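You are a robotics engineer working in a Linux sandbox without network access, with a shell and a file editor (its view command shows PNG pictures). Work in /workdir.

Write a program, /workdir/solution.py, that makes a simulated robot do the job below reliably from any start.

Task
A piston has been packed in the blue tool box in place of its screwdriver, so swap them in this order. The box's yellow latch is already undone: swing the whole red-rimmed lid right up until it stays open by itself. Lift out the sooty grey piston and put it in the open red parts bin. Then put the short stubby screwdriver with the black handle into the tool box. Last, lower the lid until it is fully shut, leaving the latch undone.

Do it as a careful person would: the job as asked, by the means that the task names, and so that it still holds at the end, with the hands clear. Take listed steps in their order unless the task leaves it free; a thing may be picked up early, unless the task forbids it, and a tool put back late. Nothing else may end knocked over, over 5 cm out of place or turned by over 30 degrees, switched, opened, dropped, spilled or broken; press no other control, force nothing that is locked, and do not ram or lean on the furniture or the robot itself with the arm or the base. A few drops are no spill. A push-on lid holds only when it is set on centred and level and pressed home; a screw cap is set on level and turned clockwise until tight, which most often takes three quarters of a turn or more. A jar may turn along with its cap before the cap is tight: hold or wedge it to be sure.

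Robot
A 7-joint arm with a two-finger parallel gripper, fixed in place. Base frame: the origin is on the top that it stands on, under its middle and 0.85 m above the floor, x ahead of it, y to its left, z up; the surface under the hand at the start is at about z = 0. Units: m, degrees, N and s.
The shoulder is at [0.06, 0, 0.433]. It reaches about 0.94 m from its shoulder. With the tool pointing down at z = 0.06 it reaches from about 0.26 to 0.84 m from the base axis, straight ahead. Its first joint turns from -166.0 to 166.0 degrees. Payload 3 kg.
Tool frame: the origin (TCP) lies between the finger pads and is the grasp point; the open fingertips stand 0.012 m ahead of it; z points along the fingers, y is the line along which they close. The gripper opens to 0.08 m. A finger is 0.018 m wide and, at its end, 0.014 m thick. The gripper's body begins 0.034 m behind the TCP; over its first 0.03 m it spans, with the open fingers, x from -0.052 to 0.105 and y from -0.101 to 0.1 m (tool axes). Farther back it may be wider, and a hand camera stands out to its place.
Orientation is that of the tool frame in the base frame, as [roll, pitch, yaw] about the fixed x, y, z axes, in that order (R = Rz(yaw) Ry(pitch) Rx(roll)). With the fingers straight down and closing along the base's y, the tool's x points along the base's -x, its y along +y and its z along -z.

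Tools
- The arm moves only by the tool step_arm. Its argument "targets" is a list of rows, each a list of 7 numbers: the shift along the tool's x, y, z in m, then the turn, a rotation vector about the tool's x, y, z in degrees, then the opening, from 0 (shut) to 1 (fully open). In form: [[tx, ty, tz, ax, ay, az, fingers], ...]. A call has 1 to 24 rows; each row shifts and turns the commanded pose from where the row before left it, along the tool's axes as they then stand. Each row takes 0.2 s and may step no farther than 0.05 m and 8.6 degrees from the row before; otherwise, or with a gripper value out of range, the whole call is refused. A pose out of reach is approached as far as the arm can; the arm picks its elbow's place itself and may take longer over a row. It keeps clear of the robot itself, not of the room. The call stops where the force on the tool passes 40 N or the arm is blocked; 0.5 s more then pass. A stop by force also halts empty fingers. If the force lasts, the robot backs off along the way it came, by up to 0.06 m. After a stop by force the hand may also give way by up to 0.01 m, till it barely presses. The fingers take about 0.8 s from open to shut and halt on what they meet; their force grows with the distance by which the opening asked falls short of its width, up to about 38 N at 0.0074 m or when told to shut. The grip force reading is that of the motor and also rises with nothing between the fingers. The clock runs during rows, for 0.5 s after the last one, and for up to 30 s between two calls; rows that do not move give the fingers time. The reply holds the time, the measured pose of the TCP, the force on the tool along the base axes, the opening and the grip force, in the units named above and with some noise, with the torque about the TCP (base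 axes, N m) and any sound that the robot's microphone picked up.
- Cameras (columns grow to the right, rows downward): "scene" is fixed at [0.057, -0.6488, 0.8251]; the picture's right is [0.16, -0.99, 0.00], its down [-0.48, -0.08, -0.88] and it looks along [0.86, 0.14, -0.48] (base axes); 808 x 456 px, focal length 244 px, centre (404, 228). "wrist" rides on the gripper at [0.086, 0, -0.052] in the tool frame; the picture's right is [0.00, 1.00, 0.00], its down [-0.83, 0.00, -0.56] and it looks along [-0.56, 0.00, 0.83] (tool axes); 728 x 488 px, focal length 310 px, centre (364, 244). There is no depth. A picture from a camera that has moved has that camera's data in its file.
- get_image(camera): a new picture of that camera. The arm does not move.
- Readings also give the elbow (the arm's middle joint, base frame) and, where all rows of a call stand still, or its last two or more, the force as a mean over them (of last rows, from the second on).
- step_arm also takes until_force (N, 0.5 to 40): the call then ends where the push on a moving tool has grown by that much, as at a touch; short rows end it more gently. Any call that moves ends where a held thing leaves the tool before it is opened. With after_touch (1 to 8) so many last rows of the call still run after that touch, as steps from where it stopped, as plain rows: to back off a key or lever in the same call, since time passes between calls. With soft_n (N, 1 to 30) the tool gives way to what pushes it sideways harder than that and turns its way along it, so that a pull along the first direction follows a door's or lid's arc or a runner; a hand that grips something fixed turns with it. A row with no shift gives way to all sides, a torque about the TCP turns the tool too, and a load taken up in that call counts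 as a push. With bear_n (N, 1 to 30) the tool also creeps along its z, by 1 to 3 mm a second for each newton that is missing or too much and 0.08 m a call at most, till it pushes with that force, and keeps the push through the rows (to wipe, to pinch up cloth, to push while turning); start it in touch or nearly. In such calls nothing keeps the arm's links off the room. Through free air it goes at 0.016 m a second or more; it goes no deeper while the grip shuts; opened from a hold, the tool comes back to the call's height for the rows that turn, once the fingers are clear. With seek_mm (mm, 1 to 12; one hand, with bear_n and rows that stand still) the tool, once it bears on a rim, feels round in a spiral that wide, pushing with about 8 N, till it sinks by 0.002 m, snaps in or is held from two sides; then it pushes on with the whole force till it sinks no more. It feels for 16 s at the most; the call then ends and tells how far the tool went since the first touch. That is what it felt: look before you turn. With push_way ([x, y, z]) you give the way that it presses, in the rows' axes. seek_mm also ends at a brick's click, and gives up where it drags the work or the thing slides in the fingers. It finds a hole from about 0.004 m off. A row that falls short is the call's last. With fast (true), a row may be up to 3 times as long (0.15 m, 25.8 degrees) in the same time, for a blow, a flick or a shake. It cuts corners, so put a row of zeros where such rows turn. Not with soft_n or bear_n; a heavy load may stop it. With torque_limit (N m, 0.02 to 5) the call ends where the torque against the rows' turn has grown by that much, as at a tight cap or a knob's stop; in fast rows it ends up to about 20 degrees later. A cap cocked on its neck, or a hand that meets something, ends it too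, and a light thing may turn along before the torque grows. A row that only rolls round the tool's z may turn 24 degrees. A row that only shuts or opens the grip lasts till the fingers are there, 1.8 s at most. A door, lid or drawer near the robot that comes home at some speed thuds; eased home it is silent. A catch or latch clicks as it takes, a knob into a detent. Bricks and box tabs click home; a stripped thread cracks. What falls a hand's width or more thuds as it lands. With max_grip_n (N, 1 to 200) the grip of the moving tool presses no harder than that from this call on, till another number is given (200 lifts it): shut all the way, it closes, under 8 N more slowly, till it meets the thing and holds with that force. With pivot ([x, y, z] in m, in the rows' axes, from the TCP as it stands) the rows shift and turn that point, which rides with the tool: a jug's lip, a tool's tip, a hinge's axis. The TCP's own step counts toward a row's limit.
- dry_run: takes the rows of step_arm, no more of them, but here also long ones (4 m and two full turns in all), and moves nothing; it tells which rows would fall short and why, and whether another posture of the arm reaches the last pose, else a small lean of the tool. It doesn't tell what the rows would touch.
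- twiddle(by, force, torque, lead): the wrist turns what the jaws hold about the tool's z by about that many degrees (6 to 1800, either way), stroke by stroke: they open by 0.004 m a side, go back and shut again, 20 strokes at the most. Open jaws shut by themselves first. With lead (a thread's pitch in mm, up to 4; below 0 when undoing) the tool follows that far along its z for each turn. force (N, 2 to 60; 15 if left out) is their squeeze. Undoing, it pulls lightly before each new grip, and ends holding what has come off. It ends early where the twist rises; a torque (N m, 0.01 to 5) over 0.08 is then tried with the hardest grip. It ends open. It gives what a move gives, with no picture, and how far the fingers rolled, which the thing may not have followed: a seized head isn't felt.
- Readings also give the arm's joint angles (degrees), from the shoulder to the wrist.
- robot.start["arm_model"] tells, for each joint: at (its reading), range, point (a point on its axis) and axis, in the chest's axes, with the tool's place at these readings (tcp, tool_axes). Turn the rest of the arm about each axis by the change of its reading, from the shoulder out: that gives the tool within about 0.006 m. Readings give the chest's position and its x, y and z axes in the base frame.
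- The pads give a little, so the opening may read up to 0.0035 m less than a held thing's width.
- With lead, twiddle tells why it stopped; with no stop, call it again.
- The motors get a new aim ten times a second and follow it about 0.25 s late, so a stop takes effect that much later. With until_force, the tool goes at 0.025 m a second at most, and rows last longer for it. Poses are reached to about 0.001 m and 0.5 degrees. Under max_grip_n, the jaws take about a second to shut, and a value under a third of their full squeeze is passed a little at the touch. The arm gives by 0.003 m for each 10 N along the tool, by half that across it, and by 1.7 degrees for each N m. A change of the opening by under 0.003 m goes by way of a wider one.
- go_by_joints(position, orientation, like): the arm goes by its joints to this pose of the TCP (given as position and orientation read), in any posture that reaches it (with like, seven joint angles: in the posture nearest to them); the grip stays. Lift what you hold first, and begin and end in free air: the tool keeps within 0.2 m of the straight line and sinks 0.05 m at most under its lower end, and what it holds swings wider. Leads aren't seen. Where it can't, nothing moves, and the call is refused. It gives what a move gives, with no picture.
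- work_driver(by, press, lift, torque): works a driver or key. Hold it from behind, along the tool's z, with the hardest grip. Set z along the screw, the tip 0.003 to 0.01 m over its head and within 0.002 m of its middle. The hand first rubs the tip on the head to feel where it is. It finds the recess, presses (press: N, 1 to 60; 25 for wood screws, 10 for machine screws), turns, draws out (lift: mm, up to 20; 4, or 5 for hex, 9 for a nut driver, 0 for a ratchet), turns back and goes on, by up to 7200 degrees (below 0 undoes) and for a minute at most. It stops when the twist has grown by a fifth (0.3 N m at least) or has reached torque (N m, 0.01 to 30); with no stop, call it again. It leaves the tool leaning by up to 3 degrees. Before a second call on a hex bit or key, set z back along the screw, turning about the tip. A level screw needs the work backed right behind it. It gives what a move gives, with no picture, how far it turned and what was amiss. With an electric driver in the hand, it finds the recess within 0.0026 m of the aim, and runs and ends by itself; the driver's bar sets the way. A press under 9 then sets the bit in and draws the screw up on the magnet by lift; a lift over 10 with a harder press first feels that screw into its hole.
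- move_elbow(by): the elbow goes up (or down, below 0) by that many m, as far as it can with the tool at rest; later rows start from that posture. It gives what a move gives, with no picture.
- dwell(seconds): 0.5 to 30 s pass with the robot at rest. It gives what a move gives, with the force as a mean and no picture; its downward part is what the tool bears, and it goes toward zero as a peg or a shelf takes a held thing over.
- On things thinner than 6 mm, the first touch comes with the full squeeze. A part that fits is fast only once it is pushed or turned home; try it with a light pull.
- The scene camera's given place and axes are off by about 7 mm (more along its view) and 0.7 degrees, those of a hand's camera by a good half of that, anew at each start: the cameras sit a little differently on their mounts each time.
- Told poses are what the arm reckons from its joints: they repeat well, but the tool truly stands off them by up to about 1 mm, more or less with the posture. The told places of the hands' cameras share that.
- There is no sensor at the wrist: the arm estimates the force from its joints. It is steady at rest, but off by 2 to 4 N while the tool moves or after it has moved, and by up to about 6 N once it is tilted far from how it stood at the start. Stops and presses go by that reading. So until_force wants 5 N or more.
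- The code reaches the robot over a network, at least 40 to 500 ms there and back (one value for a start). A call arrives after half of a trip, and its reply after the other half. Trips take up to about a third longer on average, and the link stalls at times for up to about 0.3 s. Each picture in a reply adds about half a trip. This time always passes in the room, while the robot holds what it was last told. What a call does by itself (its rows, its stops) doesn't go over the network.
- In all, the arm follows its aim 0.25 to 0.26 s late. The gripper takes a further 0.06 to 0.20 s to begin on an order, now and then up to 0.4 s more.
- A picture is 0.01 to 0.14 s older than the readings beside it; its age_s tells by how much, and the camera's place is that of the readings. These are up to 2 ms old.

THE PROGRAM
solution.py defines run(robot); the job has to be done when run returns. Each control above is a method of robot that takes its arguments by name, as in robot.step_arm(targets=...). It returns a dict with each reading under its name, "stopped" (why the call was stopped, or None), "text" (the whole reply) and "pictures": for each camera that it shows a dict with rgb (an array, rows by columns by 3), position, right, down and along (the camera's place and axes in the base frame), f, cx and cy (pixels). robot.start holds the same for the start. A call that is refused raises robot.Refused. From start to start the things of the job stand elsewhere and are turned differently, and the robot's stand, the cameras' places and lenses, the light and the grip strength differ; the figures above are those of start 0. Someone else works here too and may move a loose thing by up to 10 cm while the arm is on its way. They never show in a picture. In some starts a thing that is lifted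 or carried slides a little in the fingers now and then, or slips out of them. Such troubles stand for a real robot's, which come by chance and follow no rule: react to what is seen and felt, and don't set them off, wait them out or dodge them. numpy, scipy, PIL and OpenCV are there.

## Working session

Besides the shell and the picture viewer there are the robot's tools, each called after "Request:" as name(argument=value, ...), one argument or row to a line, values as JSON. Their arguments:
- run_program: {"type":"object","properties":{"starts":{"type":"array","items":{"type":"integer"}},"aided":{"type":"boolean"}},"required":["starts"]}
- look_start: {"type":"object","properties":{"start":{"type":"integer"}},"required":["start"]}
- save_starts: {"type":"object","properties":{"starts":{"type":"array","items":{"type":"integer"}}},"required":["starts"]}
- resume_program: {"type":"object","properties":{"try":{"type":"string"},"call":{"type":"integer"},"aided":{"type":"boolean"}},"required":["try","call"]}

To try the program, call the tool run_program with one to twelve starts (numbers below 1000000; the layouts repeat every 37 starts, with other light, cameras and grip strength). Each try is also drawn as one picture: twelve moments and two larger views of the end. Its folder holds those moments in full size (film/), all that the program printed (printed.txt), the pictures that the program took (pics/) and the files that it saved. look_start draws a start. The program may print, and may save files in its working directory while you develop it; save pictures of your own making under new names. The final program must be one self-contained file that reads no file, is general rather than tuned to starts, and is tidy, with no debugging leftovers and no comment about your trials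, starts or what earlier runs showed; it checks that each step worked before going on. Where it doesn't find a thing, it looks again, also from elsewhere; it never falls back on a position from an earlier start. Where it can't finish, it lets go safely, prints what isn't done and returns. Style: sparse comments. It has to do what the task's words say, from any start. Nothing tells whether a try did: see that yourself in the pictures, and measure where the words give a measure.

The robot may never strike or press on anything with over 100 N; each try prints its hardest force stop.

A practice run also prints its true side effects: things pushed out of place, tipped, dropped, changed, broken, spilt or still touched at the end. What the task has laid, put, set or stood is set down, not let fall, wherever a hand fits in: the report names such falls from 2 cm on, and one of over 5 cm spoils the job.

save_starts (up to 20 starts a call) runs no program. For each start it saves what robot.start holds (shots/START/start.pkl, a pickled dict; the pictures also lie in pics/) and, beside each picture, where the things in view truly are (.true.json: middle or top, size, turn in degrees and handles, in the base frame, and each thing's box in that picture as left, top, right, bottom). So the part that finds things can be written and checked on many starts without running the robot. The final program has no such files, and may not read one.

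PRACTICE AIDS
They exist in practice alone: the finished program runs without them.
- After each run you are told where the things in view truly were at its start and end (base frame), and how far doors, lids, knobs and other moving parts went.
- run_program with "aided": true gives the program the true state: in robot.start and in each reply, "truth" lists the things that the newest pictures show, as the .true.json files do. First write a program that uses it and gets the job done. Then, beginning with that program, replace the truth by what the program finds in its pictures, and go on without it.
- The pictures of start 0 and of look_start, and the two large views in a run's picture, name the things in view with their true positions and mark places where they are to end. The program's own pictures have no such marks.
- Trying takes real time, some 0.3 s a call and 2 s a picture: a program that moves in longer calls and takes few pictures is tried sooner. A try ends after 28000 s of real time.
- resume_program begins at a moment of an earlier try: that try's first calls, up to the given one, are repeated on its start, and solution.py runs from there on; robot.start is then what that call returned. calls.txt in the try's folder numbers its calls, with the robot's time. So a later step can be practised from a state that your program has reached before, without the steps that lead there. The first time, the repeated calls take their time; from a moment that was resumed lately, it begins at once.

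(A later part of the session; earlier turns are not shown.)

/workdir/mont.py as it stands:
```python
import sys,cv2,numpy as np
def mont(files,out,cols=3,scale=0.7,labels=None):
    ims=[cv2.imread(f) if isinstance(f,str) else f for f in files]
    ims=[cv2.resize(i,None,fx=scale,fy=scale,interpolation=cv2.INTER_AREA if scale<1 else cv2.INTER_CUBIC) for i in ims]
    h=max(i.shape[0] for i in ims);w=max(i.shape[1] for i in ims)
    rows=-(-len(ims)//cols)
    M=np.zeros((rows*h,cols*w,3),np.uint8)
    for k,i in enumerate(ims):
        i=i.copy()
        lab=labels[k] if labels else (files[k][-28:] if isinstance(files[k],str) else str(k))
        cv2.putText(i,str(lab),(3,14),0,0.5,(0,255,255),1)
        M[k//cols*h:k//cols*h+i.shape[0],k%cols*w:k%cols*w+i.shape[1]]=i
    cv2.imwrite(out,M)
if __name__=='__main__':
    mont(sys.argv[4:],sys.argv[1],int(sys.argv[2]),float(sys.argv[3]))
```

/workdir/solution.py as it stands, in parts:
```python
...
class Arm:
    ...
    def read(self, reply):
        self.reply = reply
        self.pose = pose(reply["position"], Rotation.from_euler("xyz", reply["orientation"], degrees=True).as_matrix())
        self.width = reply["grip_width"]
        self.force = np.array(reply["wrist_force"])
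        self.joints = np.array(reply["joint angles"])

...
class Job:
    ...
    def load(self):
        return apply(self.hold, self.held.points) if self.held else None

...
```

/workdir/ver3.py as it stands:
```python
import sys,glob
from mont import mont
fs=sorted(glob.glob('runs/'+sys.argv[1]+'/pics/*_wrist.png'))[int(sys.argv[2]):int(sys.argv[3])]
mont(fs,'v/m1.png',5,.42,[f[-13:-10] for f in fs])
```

Request:
run_program(
  starts=[275,276,277,278,279,280,281,282,283,284,285,286],
)

```text
start 275: the program ran to its end; ended at 337 s after 134 calls; force stops 0; side effects: none; picture: runs/066_start275/film.png
truly, at the start (base frame, m): tool box lid middle [0.55, 0.004, 0.096], turned to -0.0 degrees (shut 0.0, open 100.0); parts bin top [0.72, 0.27, 0.004], turned 0.0 degrees; stubby screwdriver middle [0.854, 0.089, 0.017], turned -96.0 degrees; yellow latch middle [0.529, -0.093, 0.102], turned to 79.8 degrees (shut 0.0, open 80.0); left red clip middle [0.574, -0.066, 0.104], turned to -0.0 degrees (shut 0.0, open 80.0); clear organiser cover middle [0.551, 0.004, 0.118], turned to -0.0 degrees (shut 0.0, open 85.0); right red clip middle [0.624, -0.066, 0.104], turned to -0.0 degrees (shut 0.0, open 80.0); blue tool box middle [0.55, 0.0, 0.044], turned 0.0 degrees
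truly, at the end (base frame, m): tool box lid middle [0.546, 0.01, 0.096], turned to -0.0 degrees (shut 0.0, open 100.0); sooty piston middle [0.671, 0.235, 0.028], turned -93.0 degrees; parts bin top [0.72, 0.27, 0.004], turned 0.0 degrees; clear organiser cover middle [0.548, 0.01, 0.118], turned to -0.0 degrees (shut 0.0, open 85.0); left red clip middle [0.571, -0.059, 0.104], turned to 0.0 degrees (shut 0.0, open 80.0); yellow latch middle [0.526, -0.087, 0.102], turned to 79.4 degrees (shut 0.0, open 80.0); right red clip middle [0.621, -0.059, 0.104], turned to 0.0 degrees (shut 0.0, open 80.0); blue tool box middle [0.546, 0.006, 0.044], turned 0.0 degrees; new air filter middle [0.45, 0.15, 0.027], turned 4.0 degrees; open grease tin middle [0.59, 0.16, 0.018], turned 0.0 degrees; measuring jug middle [0.47, 0.3, 0.073], turned 20.0 degrees; new spark plug middle [0.28, 0.16, 0.044], turned 0.0 degrees; parts bin middle [0.72, 0.27, 0.063], turned 0.0 degrees; spark plug stand middle [0.28, 0.16, 0.011], turned 0.0 degrees; degreaser bottle trigger middle [0.241, 0.29, 0.18], turned to -0.0 degrees (shut 0.0, open 20.0)
truly, parts that move: tool box lid turns from 0 (shut) to 100 (open) degrees: -0 at the start, -0 to 100 on the way, -0 at the end; yellow latch turns from 0 (shut) to 80 (open) degrees: 79.8 at the start, 79.4 to 80 on the way, 79.4 at the end; left red clip turns from 0 (shut) to 80 (open) degrees: -0 at the start, -0 to -0 on the way, 0 at the end; clear organiser cover turns from 0 (shut) to 85 (open) degrees: -0 at the start, -0 to 0.4 on the way, -0 at the end; right red clip turns from 0 (shut) to 80 (open) degrees: -0 at the start, -0 to -0 on the way, 0 at the end; degreaser bottle trigger turns from 0 (shut) to 20 (open) degrees: -0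 at the start, -0 to -0 on the way, -0 at the end; kitchen scale tare button slides from 0 (shut) to 2 (open) mm: -0 at the start, -0 to -0 on the way, -0 at the end

start 276: the program ran to its end; ended at 272 s after 104 calls; force stops 0; side effects: none; picture: runs/066_start276/film.png
truly, at the start (base frame, m): tool box lid middle [0.55, 0.004, 0.096], turned to -0.0 degrees (shut 0.0, open 100.0); parts bin top [0.834, 0.214, 0.004], turned 116.0 degrees; stubby screwdriver middle [0.879, -0.02, 0.017], turned -9.0 degrees; clear organiser cover middle [0.551, 0.004, 0.118], turned to -0.0 degrees (shut 0.0, open 85.0); left red clip middle [0.574, -0.066, 0.104], turned to -0.0 degrees (shut 0.0, open 80.0); yellow latch middle [0.529, -0.093, 0.102], turned to 79.8 degrees (shut 0.0, open 80.0); right red clip middle [0.624, -0.066, 0.104], turned to -0.0 degrees (shut 0.0, open 80.0); blue tool box middle [0.55, 0.0, 0.044], turned 0.0 degrees
truly, at the end (base frame, m): tool box lid middle [0.548, 0.01, 0.096], turned to -0.0 degrees (shut 0.0, open 100.0); sooty piston middle [0.861, 0.255, 0.028], turned -154.0 degrees; clear organiser cover middle [0.55, 0.01, 0.118], turned to -0.0 degrees (shut 0.0, open 85.0); left red clip middle [0.573, -0.059, 0.104], turned to -0.0 degrees (shut 0.0, open 80.0); yellow latch middle [0.528, -0.087, 0.102], turned to 79.5 degrees (shut 0.0, open 80.0); right red clip middle [0.623, -0.059, 0.104], turned to -0.0 degrees (shut 0.0, open 80.0); blue tool box middle [0.548, 0.006, 0.044], turned 1.0 degrees; new air filter middle [0.45, 0.15, 0.027], turned 4.0 degrees; open grease tin middle [0.59, 0.16, 0.018], turned 0.0 degrees; measuring jug middle [0.47, 0.3, 0.073], turned 20.0 degrees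; new spark plug middle [0.28, 0.16, 0.044], turned 0.0 degrees; spark plug stand middle [0.28, 0.16, 0.011], turned 0.0 degrees; parts bin middle [0.834, 0.214, 0.063], turned 116.0 degrees
truly, parts that move: tool box lid turns from 0 (shut) to 100 (open) degrees: -0 at the start, -0 to 100 on the way, -0 at the end; clear organiser cover turns from 0 (shut) to 85 (open) degrees: -0 at the start, -0 to 0.4 on the way, -0 at the end; left red clip turns from 0 (shut) to 80 (open) degrees: -0 at the start, -0 to -0 on the way, -0 at the end; yellow latch turns from 0 (shut) to 80 (open) degrees: 79.8 at the start, 78.9 to 80 on the way, 79.5 at the end; right red clip turns from 0 (shut) to 80 (open) degrees: -0 at the start, -0 to -0 on the way, -0 at the end; degreaser bottle trigger turns from 0 (shut) to 20 (open) degrees: -0 at the start, -0 to -0 on the way, -0 at the end; kitchen scale tare button slides from 0 (shut) to 2 (open) mm: -0 at the start, -0 to -0 on the way, -0 at the end

start 277: the program ran to its end; ended at 419 s after 160 calls; force stops 0; side effects: none; picture: runs/066_start277/film.png
truly, at the start (base frame, m): tool box lid middle [0.45, 0.004, 0.096], turned to -0.0 degrees (shut 0.0, open 100.0); parts bin top [0.659, 0.217, 0.004], turned -16.0 degrees; stubby screwdriver middle [0.88, 0.131, 0.017], turned 147.0 degrees; lid middle [0.49, 0.51, 0.216], turned 10.0 degrees; measuring jug middle [0.37, 0.3, 0.073], turned 20.0 degrees; clear organiser cover middle [0.451, 0.004, 0.118], turned to -0.0 degrees (shut 0.0, open 85.0); open grease tin middle [0.49, 0.16, 0.018], turned 0.0 degrees; lid middle [0.78, 0.41, 0.236], turned 10.0 degrees; new air filter middle [0.35, 0.15, 0.027], turned 4.0 degrees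; parts bin middle [0.659, 0.217, 0.063], turned -16.0 degrees; motor oil bottle middle [0.49, 0.51, 0.112], turned 10.0 degrees; left red clip middle [0.474, -0.066, 0.104], turned to -0.0 degrees (shut 0.0, open 80.0); right red clip middle [0.524, -0.066, 0.104], turned to -0.0 degrees (shut 0.0, open 80.0); degreaser bottle middle [0.17, 0.3, 0.112], turned 20.0 degrees; blue tool box middle [0.45, 0.0, 0.044], turned 0.0 degrees; yellow latch middle [0.429, -0.093, 0.102], turned to 79.8 degrees (shut 0.0, open 80.0)
truly, at the end (base frame, m): tool box lid middle [0.452, 0.009, 0.096], turned to -0.0 degrees (shut 0.0, open 100.0); sooty piston middle [0.604, 0.198, 0.028], turned -94.0 degrees; parts bin top [0.659, 0.217, 0.004], turned -16.0 degrees; clear organiser cover middle [0.453, 0.009, 0.118], turned to -0.0 degrees (shut 0.0, open 85.0); left red clip middle [0.476, -0.061, 0.104], turned to -0.0 degrees (shut 0.0, open 80.0); yellow latch middle [0.431, -0.088, 0.102], turned to 79.6 degrees (shut 0.0, open 80.0); right red clip middle [0.526, -0.061, 0.104], turned to -0.0 degrees (shut 0.0, open 80.0); blue tool box middle [0.452, 0.005, 0.044], turned 0.0 degrees; open grease tin middle [0.49, 0.16, 0.018], turned 0.0 degrees; new air filter middle [0.35, 0.15, 0.027], turned 4.0 degrees; measuring jug middle [0.37, 0.3, 0.073], turned 20.0 degrees; parts bin middle [0.659, 0.217, 0.063], turned -16.0 degrees; new spark plug middle [0.18, 0.16, 0.044], turned 0.0 degrees; spark plug stand middle [0.18, 0.16, 0.011], turned 0.0 degrees
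truly, parts that move: tool box lid turns from 0 (shut) to 100 (open) degrees: -0 at the start, -0 to 100 on the way, -0 at the end; clear organiser cover turns from 0 (shut) to 85 (open) degrees: -0 at the start, -0 to 0.4 on the way, -0 at the end; left red clip turns from 0 (shut) to 80 (open) degrees: -0 at the start, -0 to -0 on the way, -0 at the end; right red clip turns from 0 (shut) to 80 (open) degrees: -0 at the start, -0 to -0 on the way, -0 at the end; yellow latch turns from 0 (shut) to 80 (open) degrees: 79.8 at the start, 79.2 to 80 on the way, 79.6 at the end; kitchen scale tare button slides from 0 (shut) to 2 (open) mm: -0 at the start, -0 to -0 on the way, -0 at the end

start 278: the program ran to its end; ended at 318 s after 129 calls; force stops 0; side effects: none; picture: runs/066_start278/film.png
truly, at the start (base frame, m): tool box lid middle [0.55, 0.004, 0.096], turned to -0.0 degrees (shut 0.0, open 100.0); stubby screwdriver middle [0.872, -0.033, 0.017], turned -149.0 degrees; degreaser bottle trigger middle [0.241, 0.29, 0.18], turned to -0.0 degrees (shut 0.0, open 20.0); degreaser bottle middle [0.27, 0.3, 0.112], turned 20.0 degrees; measuring jug middle [0.47, 0.3, 0.073], turned 20.0 degrees; lid middle [0.59, 0.51, 0.216], turned 10.0 degrees; new air filter middle [0.45, 0.15, 0.027], turned 4.0 degrees; new spark plug middle [0.28, 0.16, 0.044], turned 0.0 degrees; kitchen scale tare button middle [0.405, 0.404, 0.019], slid to -0.0 (shut 0.0, open 0.002); clear organiser cover middle [0.551, 0.004, 0.118], turned to -0.0 degrees (shut 0.0, open 85.0)
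truly, at the end (base frame, m): tool box lid middle [0.547, 0.002, 0.096], turned to -0.0 degrees (shut 0.0, open 100.0); sooty piston middle [0.676, 0.25, 0.028], turned -88.0 degrees; parts bin top [0.72, 0.27, 0.004], turned 0.0 degrees; clear organiser cover middle [0.549, 0.002, 0.118], turned to -0.0 degrees (shut 0.0, open 85.0); left red clip middle [0.571, -0.068, 0.104], turned to -0.0 degrees (shut 0.0, open 80.0); yellow latch middle [0.525, -0.094, 0.102], turned to 79.4 degrees (shut 0.0, open 80.0); right red clip middle [0.621, -0.068, 0.104], turned to -0.0 degrees (shut 0.0, open 80.0); blue tool box middle [0.547, -0.002, 0.044], turned -1.0 degrees; new air filter middle [0.45, 0.15, 0.027], turned 4.0 degrees; open grease tin middle [0.59, 0.16, 0.018], turned 0.0 degrees; measuring jug middle [0.47, 0.3, 0.073], turned 20.0 degrees; new spark plug middle [0.28, 0.16, 0.044], turned 0.0 degrees; parts bin middle [0.72, 0.27, 0.063], turned 0.0 degrees; spark plug stand middle [0.28, 0.16, 0.011], turned 0.0 degrees
truly, parts that move: tool box lid turns from 0 (shut) to 100 (open) degrees: -0 at the start, -0 to 100 on the way, -0 at the end; degreaser bottle trigger turns from 0 (shut) to 20 (open) degrees: -0 at the start, -0 to -0 on the way, -0 at the end; kitchen scale tare button slides from 0 (shut) to 2 (open) mm: -0 at the start, -0 to -0 on the way, -0 at the end; clear organiser cover turns from 0 (shut) to 85 (open) degrees: -0 at the start, -0 to 0.4 on the way, -0 at the end; left red clip turns from 0 (shut) to 80 (open) degrees: -0 at the start, -0 to -0 on the way, -0 at the end; yellow latch turns from 0 (shut) to 80 (open) degrees: 79.8 at the start, 76.8 to 79.8 on the way, 79.4 at the end; right red clip turns from 0 (shut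) to 80 (open) degrees: -0 at the start, -0 to -0 on the way, -0 at the end

start 279: the program ran to its end; ended at 303 s after 119 calls; force stops 0; side effects: none; picture: runs/066_start279/film.png
truly, at the start (base frame, m): tool box lid middle [0.55, 0.004, 0.096], turned to -0.0 degrees (shut 0.0, open 100.0); stubby screwdriver middle [0.806, -0.081, 0.017], turned 101.0 degrees; lid middle [0.59, 0.51, 0.216], turned 10.0 degrees; degreaser bottle trigger middle [0.241, 0.29, 0.18], turned to -0.0 degrees (shut 0.0, open 20.0); measuring jug middle [0.47, 0.3, 0.073], turned 20.0 degrees; clear organiser cover middle [0.551, 0.004, 0.118], turned to -0.0 degrees (shut 0.0, open 85.0); new air filter middle [0.45, 0.15, 0.027], turned 4.0 degrees; degreaser bottle middle [0.27, 0.3, 0.112], turned 20.0 degrees; open grease tin middle [0.59, 0.16, 0.018], turned 0.0 degrees; bottom right small-parts cabinet drawer middle [0.196, 0.545, 0.449], slid to 0.0 (shut 0.0, open 0.125); motor oil bottle middle [0.59, 0.51, 0.112], turned 10.0 degrees; left red clip middle [0.574, -0.066, 0.104], turned to -0.0 degrees (shut 0.0, open 80.0); parts bin middle [0.72, 0.27, 0.063], turned 0.0 degrees
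truly, at the end (base frame, m): tool box lid middle [0.549, 0.007, 0.096], turned to -0.0 degrees (shut 0.0, open 100.0); sooty piston middle [0.675, 0.237, 0.024], turned -178.0 degrees; clear organiser cover middle [0.551, 0.007, 0.118], turned to -0.0 degrees (shut 0.0, open 85.0); left red clip middle [0.573, -0.062, 0.104], turned to -0.0 degrees (shut 0.0, open 80.0); yellow latch middle [0.528, -0.089, 0.102], turned to 79.4 degrees (shut 0.0, open 80.0); right red clip middle [0.623, -0.063, 0.104], turned to -0.0 degrees (shut 0.0, open 80.0); blue tool box middle [0.549, 0.003, 0.044], turned 0.0 degrees; new air filter middle [0.45, 0.15, 0.027], turned 4.0 degrees; open grease tin middle [0.59, 0.16, 0.018], turned 0.0 degrees; measuring jug middle [0.47, 0.3, 0.073], turned 20.0 degrees; new spark plug middle [0.28, 0.16, 0.044], turned 0.0 degrees; parts bin middle [0.72, 0.27, 0.063], turned 0.0 degrees; spark plug stand middle [0.28, 0.16, 0.011], turned 0.0 degrees
truly, parts that move: tool box lid turns from 0 (shut) to 100 (open) degrees: -0 at the start, -0 to 100 on the way, -0 at the end; degreaser bottle trigger turns from 0 (shut) to 20 (open) degrees: -0 at the start, -0 to -0 on the way, -0 at the end; clear organiser cover turns from 0 (shut) to 85 (open) degrees: -0 at the start, -0 to 0.4 on the way, -0 at the end; bottom right small-parts cabinet drawer slides from 0 (shut) to 125 (open) mm: 0 at the start, 0 to 0 on the way, 0 at the end; left red clip turns from 0 (shut) to 80 (open) degrees: -0 at the start, -0 to -0 on the way, -0 at the end; yellow latch turns from 0 (shut) to 80 (open) degrees: 79.8 at the start, 79.4 to 80 on the way, 79.4 at the end; right red clip turns from 0 (shut) to 80 (open) degrees: -0 at the start, -0 to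 -0 on the way, -0 at the end; kitchen scale tare button slides from 0 (shut) to 2 (open) mm: -0 at the start, -0 to -0 on the way, -0 at the end

start 280: the program ran to its end; ended at 418 s after 161 calls; force stops 0; side effects: none; picture: runs/066_start280/film.png
truly, at the start (base frame, m): tool box lid middle [0.45, 0.004, 0.096], turned to -0.0 degrees (shut 0.0, open 100.0); parts bin top [0.734, 0.207, 0.004], turned -47.0 degrees; stubby screwdriver middle [0.855, -0.097, 0.017], turned -148.0 degrees; yellow latch middle [0.429, -0.093, 0.102], turned to 79.8 degrees (shut 0.0, open 80.0); left red clip middle [0.474, -0.066, 0.104], turned to -0.0 degrees (shut 0.0, open 80.0); right red clip middle [0.524, -0.066, 0.104], turned to -0.0 degrees (shut 0.0, open 80.0)
truly, at the end (base frame, m): tool box lid middle [0.449, 0.008, 0.096], turned to -0.0 degrees (shut 0.0, open 100.0); sooty piston middle [0.678, 0.222, 0.028], turned -125.0 degrees; parts bin top [0.734, 0.207, 0.004], turned -47.0 degrees; clear organiser cover middle [0.45, 0.008, 0.118], turned to -0.0 degrees (shut 0.0, open 85.0); left red clip middle [0.474, -0.061, 0.104], turned to -0.0 degrees (shut 0.0, open 80.0); yellow latch middle [0.429, -0.089, 0.102], turned to 80.0 degrees (shut 0.0, open 80.0); right red clip middle [0.524, -0.061, 0.104], turned to -0.0 degrees (shut 0.0, open 80.0); blue tool box middle [0.449, 0.004, 0.044], turned 1.0 degrees; new air filter middle [0.35, 0.15, 0.027], turned 4.0 degrees; open grease tin middle [0.49, 0.16, 0.018], turned 0.0 degrees; measuring jug middle [0.37, 0.3, 0.073], turned 20.0 degrees; new spark plug middle [0.18, 0.16, 0.044], turned 0.0 degrees; spark plug stand middle [0.18, 0.16, 0.011], turned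 0.0 degrees
truly, parts that move: tool box lid turns from 0 (shut) to 100 (open) degrees: -0 at the start, -0 to 100 on the way, -0 at the end; yellow latch turns from 0 (shut) to 80 (open) degrees: 79.8 at the start, 79.8 to 80 on the way, 80 at the end; left red clip turns from 0 (shut) to 80 (open) degrees: -0 at the start, -0 to -0 on the way, -0 at the end; right red clip turns from 0 (shut) to 80 (open) degrees: -0 at the start, -0 to -0 on the way, -0 at the end; clear organiser cover turns from 0 (shut) to 85 (open) degrees: -0 at the start, -0 to 0.4 on the way, -0 at the end; kitchen scale tare button slides from 0 (shut) to 2 (open) mm: -0 at the start, -0 to -0 on the way, -0 at the end

start 281: the program ran to its end; ended at 424 s after 160 calls; force stops 0; side effects: none; picture: runs/066_start281/film.png
truly, at the start (base frame, m): tool box lid middle [0.45, 0.004, 0.096], turned to -0.0 degrees (shut 0.0, open 100.0); parts bin top [0.687, 0.198, 0.004], turned -70.0 degrees; stubby screwdriver middle [0.874, 0.032, 0.017], turned 112.0 degrees; yellow latch middle [0.429, -0.093, 0.102], turned to 79.8 degrees (shut 0.0, open 80.0); left red clip middle [0.474, -0.066, 0.104], turned to -0.0 degrees (shut 0.0, open 80.0); right red clip middle [0.524, -0.066, 0.104], turned to -0.0 degrees (shut 0.0, open 80.0); clear organiser cover middle [0.451, 0.004, 0.118], turned to -0.0 degrees (shut 0.0, open 85.0); blue tool box middle [0.45, 0.0, 0.044], turned 0.0 degrees
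truly, at the end (base frame, m): tool box lid middle [0.451, 0.001, 0.096], turned to -0.0 degrees (shut 0.0, open 100.0); sooty piston middle [0.655, 0.238, 0.028], turned -166.0 degrees; clear organiser cover middle [0.452, 0.001, 0.118], turned to -0.0 degrees (shut 0.0, open 85.0); left red clip middle [0.474, -0.069, 0.104], turned to 0.0 degrees (shut 0.0, open 80.0); yellow latch middle [0.429, -0.096, 0.102], turned to 79.3 degrees (shut 0.0, open 80.0); right red clip middle [0.524, -0.069, 0.104], turned to 0.0 degrees (shut 0.0, open 80.0); blue tool box middle [0.451, -0.003, 0.044], turned -1.0 degrees; open grease tin middle [0.49, 0.16, 0.018], turned 0.0 degrees; new air filter middle [0.35, 0.15, 0.027], turned 4.0 degrees; measuring jug middle [0.37, 0.3, 0.073], turned 20.0 degrees; new spark plug middle [0.18, 0.16, 0.044], turned 0.0 degrees; parts bin middle [0.687, 0.198, 0.063], turned -70.0 degrees; spark plug stand middle [0.18, 0.16, 0.011], turned 0.0 degrees
truly, parts that move: tool box lid turns from 0 (shut) to 100 (open) degrees: -0 at the start, -0 to 100 on the way, -0 at the end; yellow latch turns from 0 (shut) to 80 (open) degrees: 79.8 at the start, 77.1 to 79.8 on the way, 79.3 at the end; left red clip turns from 0 (shut) to 80 (open) degrees: -0 at the start, -0 to -0 on the way, 0 at the end; right red clip turns from 0 (shut) to 80 (open) degrees: -0 at the start, -0 to -0 on the way, 0 at the end; clear organiser cover turns from 0 (shut) to 85 (open) degrees: -0 at the start, -0 to 0.4 on the way, -0 at the end; kitchen scale tare button slides from 0 (shut) to 2 (open) mm: -0 at the start, -0 to -0 on the way, -0 at the end

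start 282: the program ran to its end; ended at 327 s after 123 calls; force stops 0; side effects: none; picture: runs/066_start282/film.png
truly, at the start (base frame, m): tool box lid middle [0.55, 0.004, 0.096], turned to -0.0 degrees (shut 0.0, open 100.0); stubby screwdriver middle [0.893, -0.017, 0.017], turned 162.0 degrees; yellow latch middle [0.529, -0.093, 0.102], turned to 79.8 degrees (shut 0.0, open 80.0); left red clip middle [0.574, -0.066, 0.104], turned to -0.0 degrees (shut 0.0, open 80.0); clear organiser cover middle [0.551, 0.004, 0.118], turned to -0.0 degrees (shut 0.0, open 85.0); right red clip middle [0.624, -0.066, 0.104], turned to -0.0 degrees (shut 0.0, open 80.0); blue tool box middle [0.55, 0.0, 0.044], turned 0.0 degrees
truly, at the end (base frame, m): tool box lid middle [0.55, -0.001, 0.096], turned to -0.0 degrees (shut 0.0, open 100.0); sooty piston middle [0.746, 0.285, 0.028], turned -171.0 degrees; clear organiser cover middle [0.551, -0.001, 0.118], turned to -0.0 degrees (shut 0.0, open 85.0); left red clip middle [0.574, -0.07, 0.104], turned to -0.0 degrees (shut 0.0, open 80.0); yellow latch middle [0.528, -0.097, 0.102], turned to 78.6 degrees (shut 0.0, open 80.0); right red clip middle [0.624, -0.071, 0.104], turned to -0.0 degrees (shut 0.0, open 80.0); blue tool box middle [0.55, -0.004, 0.044], turned 0.0 degrees; new air filter middle [0.45, 0.15, 0.027], turned 4.0 degrees; open grease tin middle [0.59, 0.16, 0.018], turned 0.0 degrees; measuring jug middle [0.47, 0.3, 0.073], turned 20.0 degrees; new spark plug middle [0.28, 0.16, 0.044], turned 0.0 degrees; spark plug stand middle [0.28, 0.16, 0.011], turned 0.0 degrees
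truly, parts that move: tool box lid turns from 0 (shut) to 100 (open) degrees: -0 at the start, -0 to 100 on the way, -0 at the end; yellow latch turns from 0 (shut) to 80 (open) degrees: 79.8 at the start, 77.1 to 79.8 on the way, 78.6 at the end; left red clip turns from 0 (shut) to 80 (open) degrees: -0 at the start, -0 to -0 on the way, -0 at the end; clear organiser cover turns from 0 (shut) to 85 (open) degrees: -0 at the start, -0 to 0.4 on the way, -0 at the end; right red clip turns from 0 (shut) to 80 (open) degrees: -0 at the start, -0 to -0 on the way, -0 at the end; degreaser bottle trigger turns from 0 (shut) to 20 (open) degrees: -0 at the start, -0 to -0 on the way, -0 at the end; kitchen scale tare button slides from 0 (shut) to 2 (open) mm: -0 at the start, -0 to -0 on the way, -0 at the end

start 283: the program ran to its end; ended at 270 s after 109 calls; force stops 0; side effects: sooty piston was let fall 3 cm into its place; picture: runs/066_start283/film.png
truly, at the start (base frame, m): tool box lid middle [0.6, 0.004, 0.096], turned to -0.0 degrees (shut 0.0, open 100.0); stubby screwdriver middle [0.788, -0.068, 0.017], turned 175.0 degrees; yellow latch middle [0.579, -0.093, 0.102], turned to 79.8 degrees (shut 0.0, open 80.0)
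truly, at the end (base frame, m): tool box lid middle [0.6, 0.009, 0.096], turned to -0.0 degrees (shut 0.0, open 100.0); sooty piston middle [0.833, 0.157, 0.028], turned 78.0 degrees; clear organiser cover middle [0.602, 0.009, 0.118], turned to -0.0 degrees (shut 0.0, open 85.0); left red clip middle [0.624, -0.061, 0.104], turned to 0.0 degrees (shut 0.0, open 80.0); yellow latch middle [0.579, -0.088, 0.102], turned to 79.7 degrees (shut 0.0, open 80.0); right red clip middle [0.674, -0.061, 0.104], turned to 0.0 degrees (shut 0.0, open 80.0); blue tool box middle [0.6, 0.005, 0.044], turned 0.0 degrees; open grease tin middle [0.64, 0.16, 0.018], turned 0.0 degrees; new air filter middle [0.5, 0.15, 0.027], turned 4.0 degrees; measuring jug middle [0.52, 0.3, 0.073], turned 20.0 degrees; new spark plug middle [0.33, 0.16, 0.044], turned 0.0 degrees; parts bin middle [0.905, 0.145, 0.063], turned 87.0 degrees; spark plug stand middle [0.33, 0.16, 0.011], turned 0.0 degrees
truly, parts that move: tool box lid turns from 0 (shut) to 100 (open) degrees: -0 at the start, -0 to 100 on the way, -0 at the end; yellow latch turns from 0 (shut) to 80 (open) degrees: 79.8 at the start, 79.7 to 80 on the way, 79.7 at the end; clear organiser cover turns from 0 (shut) to 85 (open) degrees: -0 at the start, -0 to 0.4 on the way, -0 at the end; left red clip turns from 0 (shut) to 80 (open) degrees: -0 at the start, -0 to -0 on the way, 0 at the end; right red clip turns from 0 (shut) to 80 (open) degrees: -0 at the start, -0 to -0 on the way, 0 at the end; kitchen scale tare button slides from 0 (shut) to 2 (open) mm: -0 at the start, -0 to -0 on the way, -0 at the end; degreaser bottle trigger turns from 0 (shut) to 20 (open) degrees: -0 at the start, -0 to -0 on the way, -0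 at the end

start 284: the program ran to its end; ended at 349 s after 148 calls; force stops 0; side effects: none; picture: runs/066_start284/film.png
truly, at the start (base frame, m): tool box lid middle [0.45, 0.004, 0.096], turned to -0.0 degrees (shut 0.0, open 100.0); stubby screwdriver middle [0.859, -0.043, 0.017], turned 165.0 degrees; clear organiser cover middle [0.451, 0.004, 0.118], turned to -0.0 degrees (shut 0.0, open 85.0); left red clip middle [0.474, -0.066, 0.104], turned to -0.0 degrees (shut 0.0, open 80.0); right red clip middle [0.524, -0.066, 0.104], turned to -0.0 degrees (shut 0.0, open 80.0); yellow latch middle [0.429, -0.093, 0.102], turned to 79.8 degrees (shut 0.0, open 80.0); blue tool box middle [0.45, 0.0, 0.044], turned 0.0 degrees; open grease tin middle [0.49, 0.16, 0.018], turned 0.0 degrees; new air filter middle [0.35, 0.15, 0.027], turned 4.0 degrees; measuring jug middle [0.37, 0.3, 0.073], turned 20.0 degrees; parts bin middle [0.721, 0.152, 0.063], turned -9.0 degrees
truly, at the end (base frame, m): tool box lid middle [0.448, 0.013, 0.096], turned to -0.0 degrees (shut 0.0, open 100.0); clear organiser cover middle [0.449, 0.013, 0.118], turned to -0.0 degrees (shut 0.0, open 85.0); left red clip middle [0.468, -0.058, 0.104], turned to 0.0 degrees (shut 0.0, open 80.0); yellow latch middle [0.421, -0.082, 0.102], turned to 79.6 degrees (shut 0.0, open 80.0); right red clip middle [0.518, -0.061, 0.104], turned to 0.0 degrees (shut 0.0, open 80.0); blue tool box middle [0.448, 0.009, 0.044], turned -4.0 degrees; new air filter middle [0.35, 0.15, 0.027], turned 4.0 degrees; open grease tin middle [0.49, 0.16, 0.018], turned 0.0 degrees; measuring jug middle [0.37, 0.3, 0.073], turned 20.0 degrees; new spark plug middle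 [0.18, 0.16, 0.044], turned 0.0 degrees; parts bin middle [0.721, 0.152, 0.063], turned -9.0 degrees; spark plug stand middle [0.18, 0.16, 0.011], turned 0.0 degrees
truly, parts that move: tool box lid turns from 0 (shut) to 100 (open) degrees: -0 at the start, -0 to 100 on the way, -0 at the end; clear organiser cover turns from 0 (shut) to 85 (open) degrees: -0 at the start, -0 to 0.4 on the way, -0 at the end; left red clip turns from 0 (shut) to 80 (open) degrees: -0 at the start, -0 to -0 on the way, 0 at the end; right red clip turns from 0 (shut) to 80 (open) degrees: -0 at the start, -0 to -0 on the way, 0 at the end; yellow latch turns from 0 (shut) to 80 (open) degrees: 79.8 at the start, 78 to 80 on the way, 79.6 at the end; kitchen scale tare button slides from 0 (shut) to 2 (open) mm: -0 at the start, -0 to -0 on the way, -0 at the end; degreaser bottle trigger turns from 0 (shut) to 20 (open) degrees: -0 at the start, -0 to -0 on the way, -0 at the end

start 285: the program ran to its end; ended at 362 s after 143 calls; force stops 0; side effects: none; picture: runs/066_start285/film.png
truly, at the start (base frame, m): tool box lid middle [0.55, 0.004, 0.096], turned to -0.0 degrees (shut 0.0, open 100.0); stubby screwdriver middle [0.757, -0.025, 0.017], turned -22.0 degrees; bottom right small-parts cabinet drawer middle [0.196, 0.545, 0.449], slid to 0.0 (shut 0.0, open 0.125); third right small-parts cabinet drawer middle [0.196, 0.545, 0.522], slid to 0.0 (shut 0.0, open 0.125); degreaser bottle middle [0.27, 0.3, 0.112], turned 20.0 degrees; lid middle [0.59, 0.51, 0.216], turned 10.0 degrees; measuring jug middle [0.47, 0.3, 0.073], turned 20.0 degrees; bottom third small-parts cabinet drawer middle [0.099, 0.545, 0.449], slid to 0.0 (shut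 0.0, open 0.125); ultrasonic bath plug middle [0.25, 0.618, 0.16], turned 0.0 degrees; second right small-parts cabinet drawer middle [0.196, 0.545, 0.595], slid to 0.0 (shut 0.0, open 0.125); kitchen scale tare button middle [0.405, 0.404, 0.019], slid to -0.0 (shut 0.0, open 0.002); third third small-parts cabinet drawer middle [0.099, 0.545, 0.522], slid to 0.0 (shut 0.0, open 0.125); kitchen scale middle [0.35, 0.49, 0.009], turned 0.0 degrees; motor oil bottle middle [0.59, 0.51, 0.112], turned 10.0 degrees; bath lid middle [0.03, 0.452, 0.196], turned 0.0 degrees; new spark plug middle [0.28, 0.16, 0.044], turned 0.0 degrees
truly, at the end (base frame, m): tool box lid middle [0.552, 0.006, 0.096], turned to -0.0 degrees (shut 0.0, open 100.0); clear organiser cover middle [0.553, 0.006, 0.118], turned to -0.0 degrees (shut 0.0, open 85.0); left red clip middle [0.576, -0.063, 0.104], turned to -0.0 degrees (shut 0.0, open 80.0); yellow latch middle [0.531, -0.091, 0.102], turned to 79.8 degrees (shut 0.0, open 80.0); right red clip middle [0.626, -0.063, 0.104], turned to -0.0 degrees (shut 0.0, open 80.0); blue tool box middle [0.552, 0.002, 0.044], turned 0.0 degrees; open grease tin middle [0.59, 0.16, 0.018], turned 0.0 degrees; new air filter middle [0.45, 0.15, 0.027], turned 4.0 degrees; measuring jug middle [0.47, 0.3, 0.073], turned 20.0 degrees; new spark plug middle [0.28, 0.16, 0.044], turned 0.0 degrees; parts bin middle [0.821, 0.196, 0.063], turned 52.0 degrees; spark plug stand middle [0.28, 0.16, 0.011], turned 0.0 degrees
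truly, parts that move: tool box lid turns from 0 (shut) to 100 (open) degrees: -0 at the start, -0 to 100 on the way, -0 at the end; bottom right small-parts cabinet drawer slides from 0 (shut) to 125 (open) mm: 0 at the start, 0 to 0 on the way, 0 at the end; third right small-parts cabinet drawer slides from 0 (shut) to 125 (open) mm: 0 at the start, 0 to 0 on the way, 0 at the end; bottom third small-parts cabinet drawer slides from 0 (shut) to 125 (open) mm: 0 at the start, 0 to 0 on the way, 0 at the end; second right small-parts cabinet drawer slides from 0 (shut) to 125 (open) mm: 0 at the start, 0 to 0 on the way, 0 at the end; kitchen scale tare button slides from 0 (shut) to 2 (open) mm: -0 at the start, -0 to -0 on the way, -0 at the end; third third small-parts cabinet drawer slides from 0 (shut) to 125 (open) mm: 0 at the start, 0 to 0 on the way, 0 at the end; clear organiser cover turns from 0 (shut) to 85 (open) degrees: -0 at the start, -0 to 0.4 on the way, -0 at the end

start 286: the program ran to its end; ended at 242 s after 104 calls; force stops 0; side effects: none; picture: runs/066_start286/film.png
truly, at the start (base frame, m): tool box lid middle [0.55, 0.004, 0.096], turned to -0.0 degrees (shut 0.0, open 100.0); stubby screwdriver middle [0.849, 0.069, 0.017], turned 51.0 degrees; yellow latch middle [0.529, -0.093, 0.102], turned to 79.8 degrees (shut 0.0, open 80.0); left red clip middle [0.574, -0.066, 0.104], turned to -0.0 degrees (shut 0.0, open 80.0); clear organiser cover middle [0.551, 0.004, 0.118], turned to -0.0 degrees (shut 0.0, open 85.0); right red clip middle [0.624, -0.066, 0.104], turned to -0.0 degrees (shut 0.0, open 80.0); blue tool box middle [0.55, 0.0, 0.044], turned 0.0 degrees; new air filter middle [0.45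, 0.15, 0.027], turned 4.0 degrees
truly, at the end (base frame, m): tool box lid middle [0.548, 0.0, 0.096], turned to -0.0 degrees (shut 0.0, open 100.0); sooty piston middle [0.672, 0.244, 0.028], turned -100.0 degrees; parts bin top [0.72, 0.27, 0.004], turned 0.0 degrees; clear organiser cover middle [0.549, 0.0, 0.118], turned to -0.0 degrees (shut 0.0, open 85.0); left red clip middle [0.571, -0.069, 0.104], turned to 0.0 degrees (shut 0.0, open 80.0); yellow latch middle [0.526, -0.096, 0.102], turned to 79.2 degrees (shut 0.0, open 80.0); right red clip middle [0.621, -0.07, 0.104], turned to 0.0 degrees (shut 0.0, open 80.0); blue tool box middle [0.548, -0.004, 0.044], turned -1.0 degrees; new air filter middle [0.45, 0.15, 0.027], turned 4.0 degrees; open grease tin middle [0.59, 0.16, 0.018], turned 0.0 degrees; measuring jug middle [0.47, 0.3, 0.073], turned 20.0 degrees; new spark plug middle [0.28, 0.16, 0.044], turned 0.0 degrees; parts bin middle [0.72, 0.27, 0.063], turned 0.0 degrees; spark plug stand middle [0.28, 0.16, 0.011], turned 0.0 degrees
truly, parts that move: tool box lid turns from 0 (shut) to 100 (open) degrees: -0 at the start, -0 to 100 on the way, -0 at the end; yellow latch turns from 0 (shut) to 80 (open) degrees: 79.8 at the start, 77.3 to 79.8 on the way, 79.2 at the end; left red clip turns from 0 (shut) to 80 (open) degrees: -0 at the start, -0 to -0 on the way, 0 at the end; clear organiser cover turns from 0 (shut) to 85 (open) degrees: -0 at the start, -0 to 0.4 on the way, -0 at the end; right red clip turns from 0 (shut) to 80 (open) degrees: -0 at the start, -0 to -0 on the way, 0 at the end; kitchen scale tare button slides from 0 (shut) to 2 (open) mm: -0 at the start, -0 to -0 on the way, -0 at the end; degreaser bottle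 trigger turns from 0 (shut) to 20 (open) degrees: -0 at the start, -0 to -0 on the way, -0 at the end
```

```bash
cd /workdir && cp solution.py sol_final_066.py; cat > ver2.py <<'EOF'
import sys,glob,json,re,numpy as np
from mont import mont
bins={275:(.72,.27),276:(.834,.214),277:(.659,.217),278:(.72,.27),279:(.72,.27),280:(.734,.207),281:(.687,.198),282:(.76,.26),283:(.87,.145),284:(.721,.152),285:(.821,.196),286:(.72,.27)}
A=[];L=[]
for s,b in bins.items():
    d='runs/066_start%d'%s
    fs=sorted(glob.glob(d+'/pics/*_wrist.png'))[10:]
    c=[(np.hypot(*(np.array(json.load(open(f[:-3]+'json'))['position'][:2])-b)),f) for f in fs if json.load(open(f[:-3]+'json'))['position'][2]>.33]
    f=min(c)[1]
    A+=[f,fs[-2]];L+=['%d bin'%s,'%d box'%s]
    print(s,len(fs)+10,'dwells',[l.split()[0] for l in open(d+'/calls.txt') if 'dwell' in l],open(d+'/printed.txt').read())
mont(A,'v/m1.png',6,.36,L)
EOF
python ver2.py
```

```text
275 24 dwells ['112'] 
276 19 dwells [] 
277 25 dwells ['103', '133'] 
278 21 dwells ['107'] 
279 23 dwells ['45', '97'] 
280 27 dwells ['56'] 
281 24 dwells ['84', '106', '133'] 
282 21 dwells [] 
283 19 dwells ['84', '86'] 
284 27 dwells ['46', '123', '125'] 
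285 26 dwells [] 
286 19 dwells ['54', '56'] 
```

View /workdir/v/m1.png

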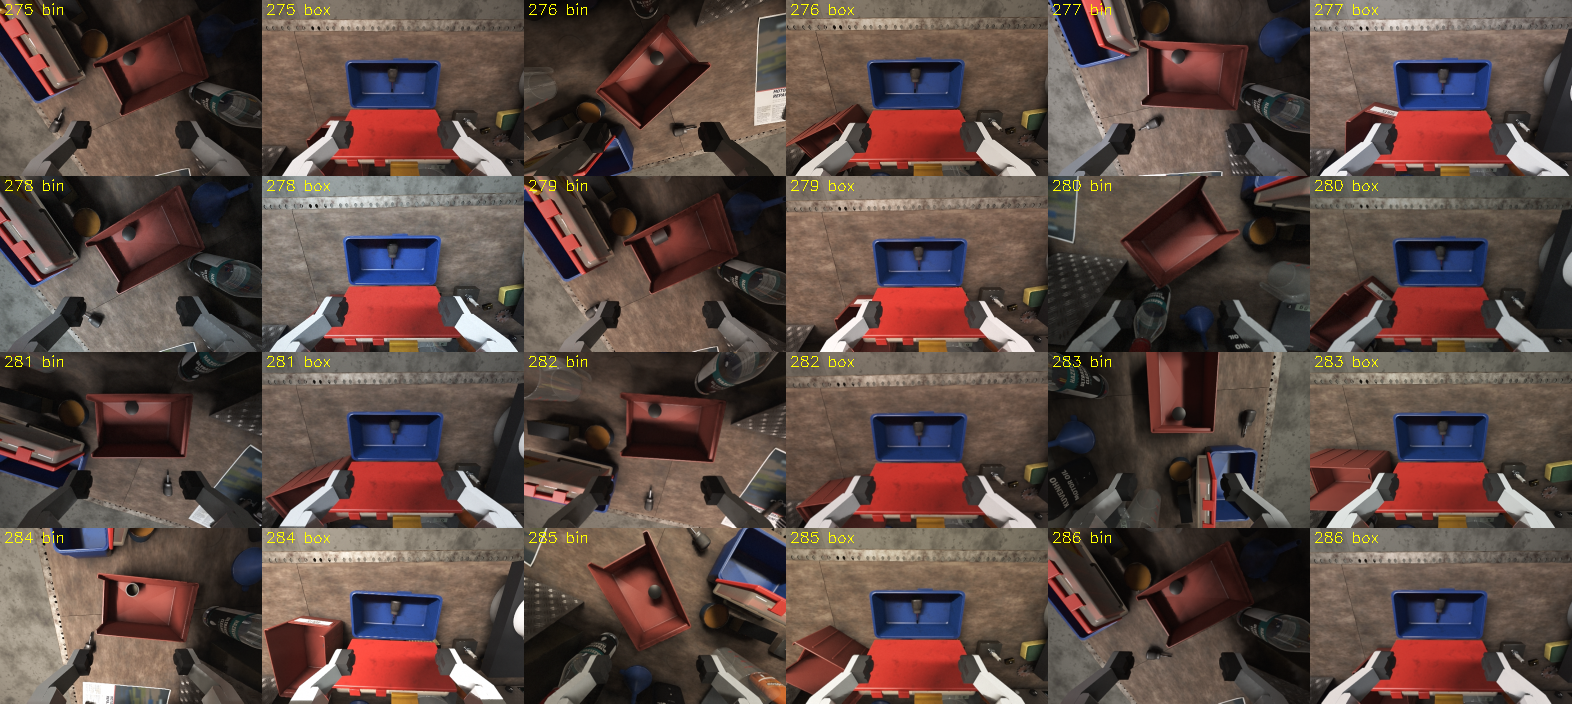

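```bash
cd /workdir && python ver3.py 066_start280 9 24; cp v/m1.png v/m2.png; python ver3.py 066_start284 9 27; cat > solution.py <<'EOF'
def run(robot):
    print(robot.start['text'])
EOF
```

```text
(no output)
```

View /workdir/v/m2.png

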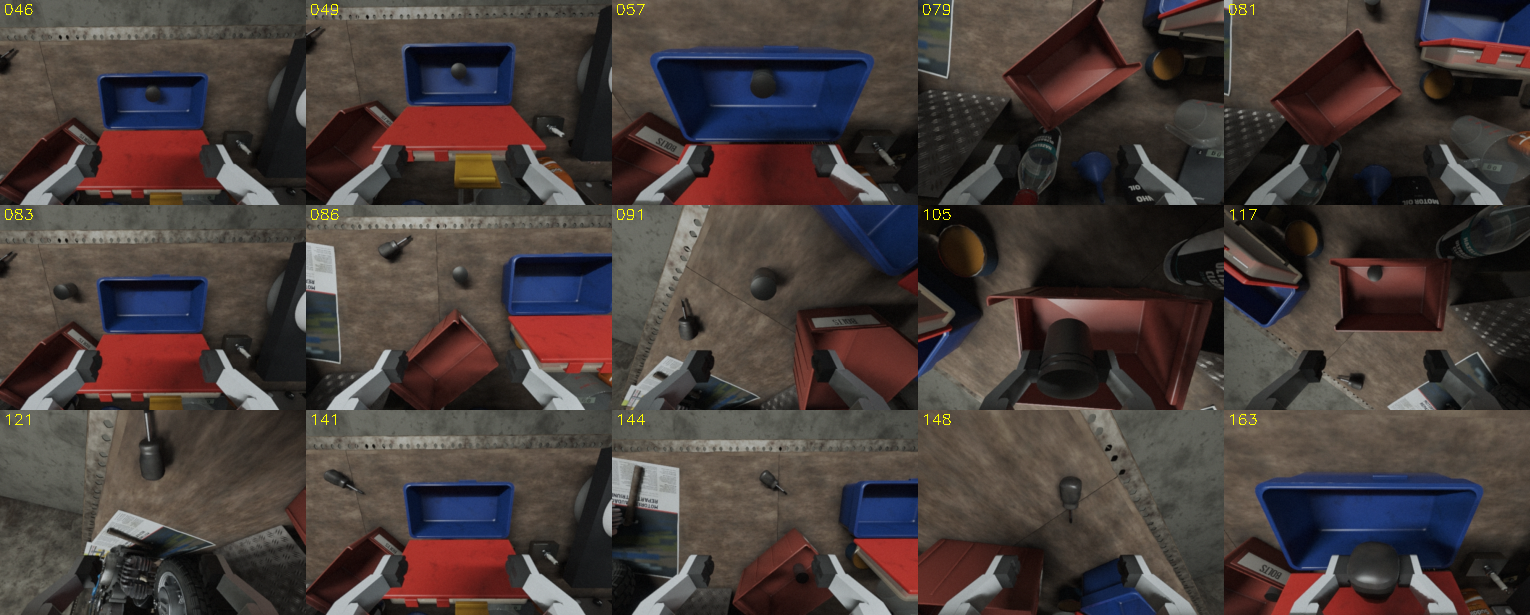

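View /workdir/v/m1.png

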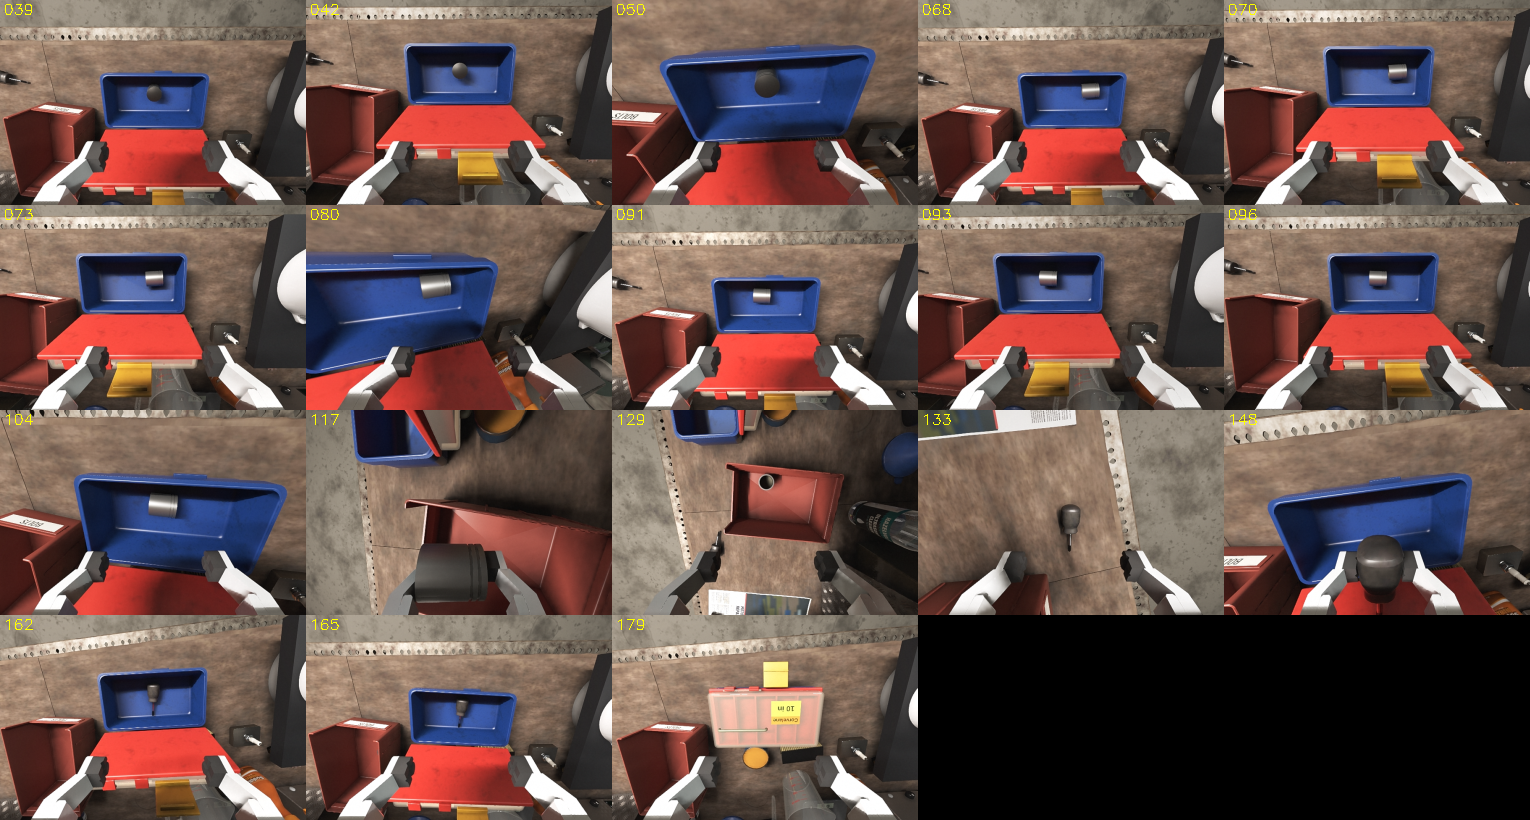

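Request:
resume_program(
  try="066_start284",
  call=122,
)

```text
start 284: the program ran to its end; ended at 300 s after 0 calls; force stops 0; side effects: box stubby screwdriver is still touched; tool box lid is still touched; picture: runs/067_start284/film.png
truly, at the start (base frame, m): tool box lid middle [0.45, 0.004, 0.096], turned to -0.0 degrees (shut 0.0, open 100.0); stubby screwdriver middle [0.859, -0.043, 0.017], turned 165.0 degrees; clear organiser cover middle [0.451, 0.004, 0.118], turned to -0.0 degrees (shut 0.0, open 85.0); left red clip middle [0.474, -0.066, 0.104], turned to -0.0 degrees (shut 0.0, open 80.0); right red clip middle [0.524, -0.066, 0.104], turned to -0.0 degrees (shut 0.0, open 80.0); yellow latch middle [0.429, -0.093, 0.102], turned to 79.8 degrees (shut 0.0, open 80.0); blue tool box middle [0.45, 0.0, 0.044], turned 0.0 degrees; open grease tin middle [0.49, 0.16, 0.018], turned 0.0 degrees; new air filter middle [0.35, 0.15, 0.027], turned 4.0 degrees; measuring jug middle [0.37, 0.3, 0.073], turned 20.0 degrees; parts bin middle [0.721, 0.152, 0.063], turned -9.0 degrees
truly, at the end (base frame, m): tool box lid middle [0.451, 0.101, 0.154], turned to 100.0 degrees (shut 0.0, open 100.0); blue tool box middle [0.45, 0.004, 0.047], turned 0.0 degrees; new air filter middle [0.35, 0.15, 0.027], turned 4.0 degrees; yellow latch middle [0.43, 0.128, 0.247], turned to 79.5 degrees (shut 0.0, open 80.0); new spark plug middle [0.18, 0.16, 0.044], turned 0.0 degrees; spark plug stand middle [0.18, 0.16, 0.011], turned 0.0 degrees; measuring jug middle [0.37, 0.3, 0.073], turned 20.0 degrees; parts bin middle [0.721, 0.152, 0.063], turned -9.0 degrees; degreaser bottle middle [0.17, 0.3, 0.112], turned 20.0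 degrees
truly, parts that move: tool box lid turns from 0 (shut) to 100 (open) degrees: -0 at the start, -0 to 100 on the way, 100 at the end; clear organiser cover turns from 0 (shut) to 85 (open) degrees: -0 at the start, -0 to 0.4 on the way, 0.4 at the end; left red clip turns from 0 (shut) to 80 (open) degrees: -0 at the start, -0 to -0 on the way, -0 at the end; right red clip turns from 0 (shut) to 80 (open) degrees: -0 at the start, -0 to -0 on the way, -0 at the end; yellow latch turns from 0 (shut) to 80 (open) degrees: 79.8 at the start, 79.5 to 80 on the way, 79.5 at the end
clock: 299.6
position: [0.4452, -0.0145, 0.0279]
orientation: [176.9, -13.1, -96.3]
wrist_force: [1.6, 1.1, -0.1]
wrist_torque: [-0.31, 0.29, 0.02]
grip_width: 0.0339
grip_force: 17.5
joint angles: [18.4, 39.8, -17.6, 144.6, -24.8, 2.7, -54.3]
elbow: [0.317, 0.059, 0.6249]
joints allow a turn about the tool's z of: [250.0, -190.0]
chest position: [0.0001, 0.0001, 0.433]
chest axes: [[1.0, 0.0, 0.0], [0.0, 1.0, 0.0], [0.0, 0.0, 1.0]]
stopped in row 9: the force on the tool changed by as much as was asked; the commanded pose now lies on the row's line, as far along as the tool got
```

```bash
cd /workdir && cp sol_final_066.py solution.py; sed -n 108,127p runs/066_start284/calls.txt | tr '\n' ';'
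```

```text
108 261.3 s step_arm;109 266.7 s step_arm;110 269.1 s step_arm;111 270.9 s step_arm;112 272.9 s step_arm;113 280.4 s go_by_joints;114 282.2 s step_arm;115 284.3 s step_arm;116 285.4 s go_by_joints;117 287.3 s step_arm;118 290.3 s step_arm;119 291.7 s step_arm;120 291.8 s get_image;121 297.3 s step_arm;122 299.6 s step_arm;123 301.1 s dwell;124 302.8 s step_arm;125 304.3 s dwell;126 305.7 s step_arm;127 307.5 s step_arm;
```

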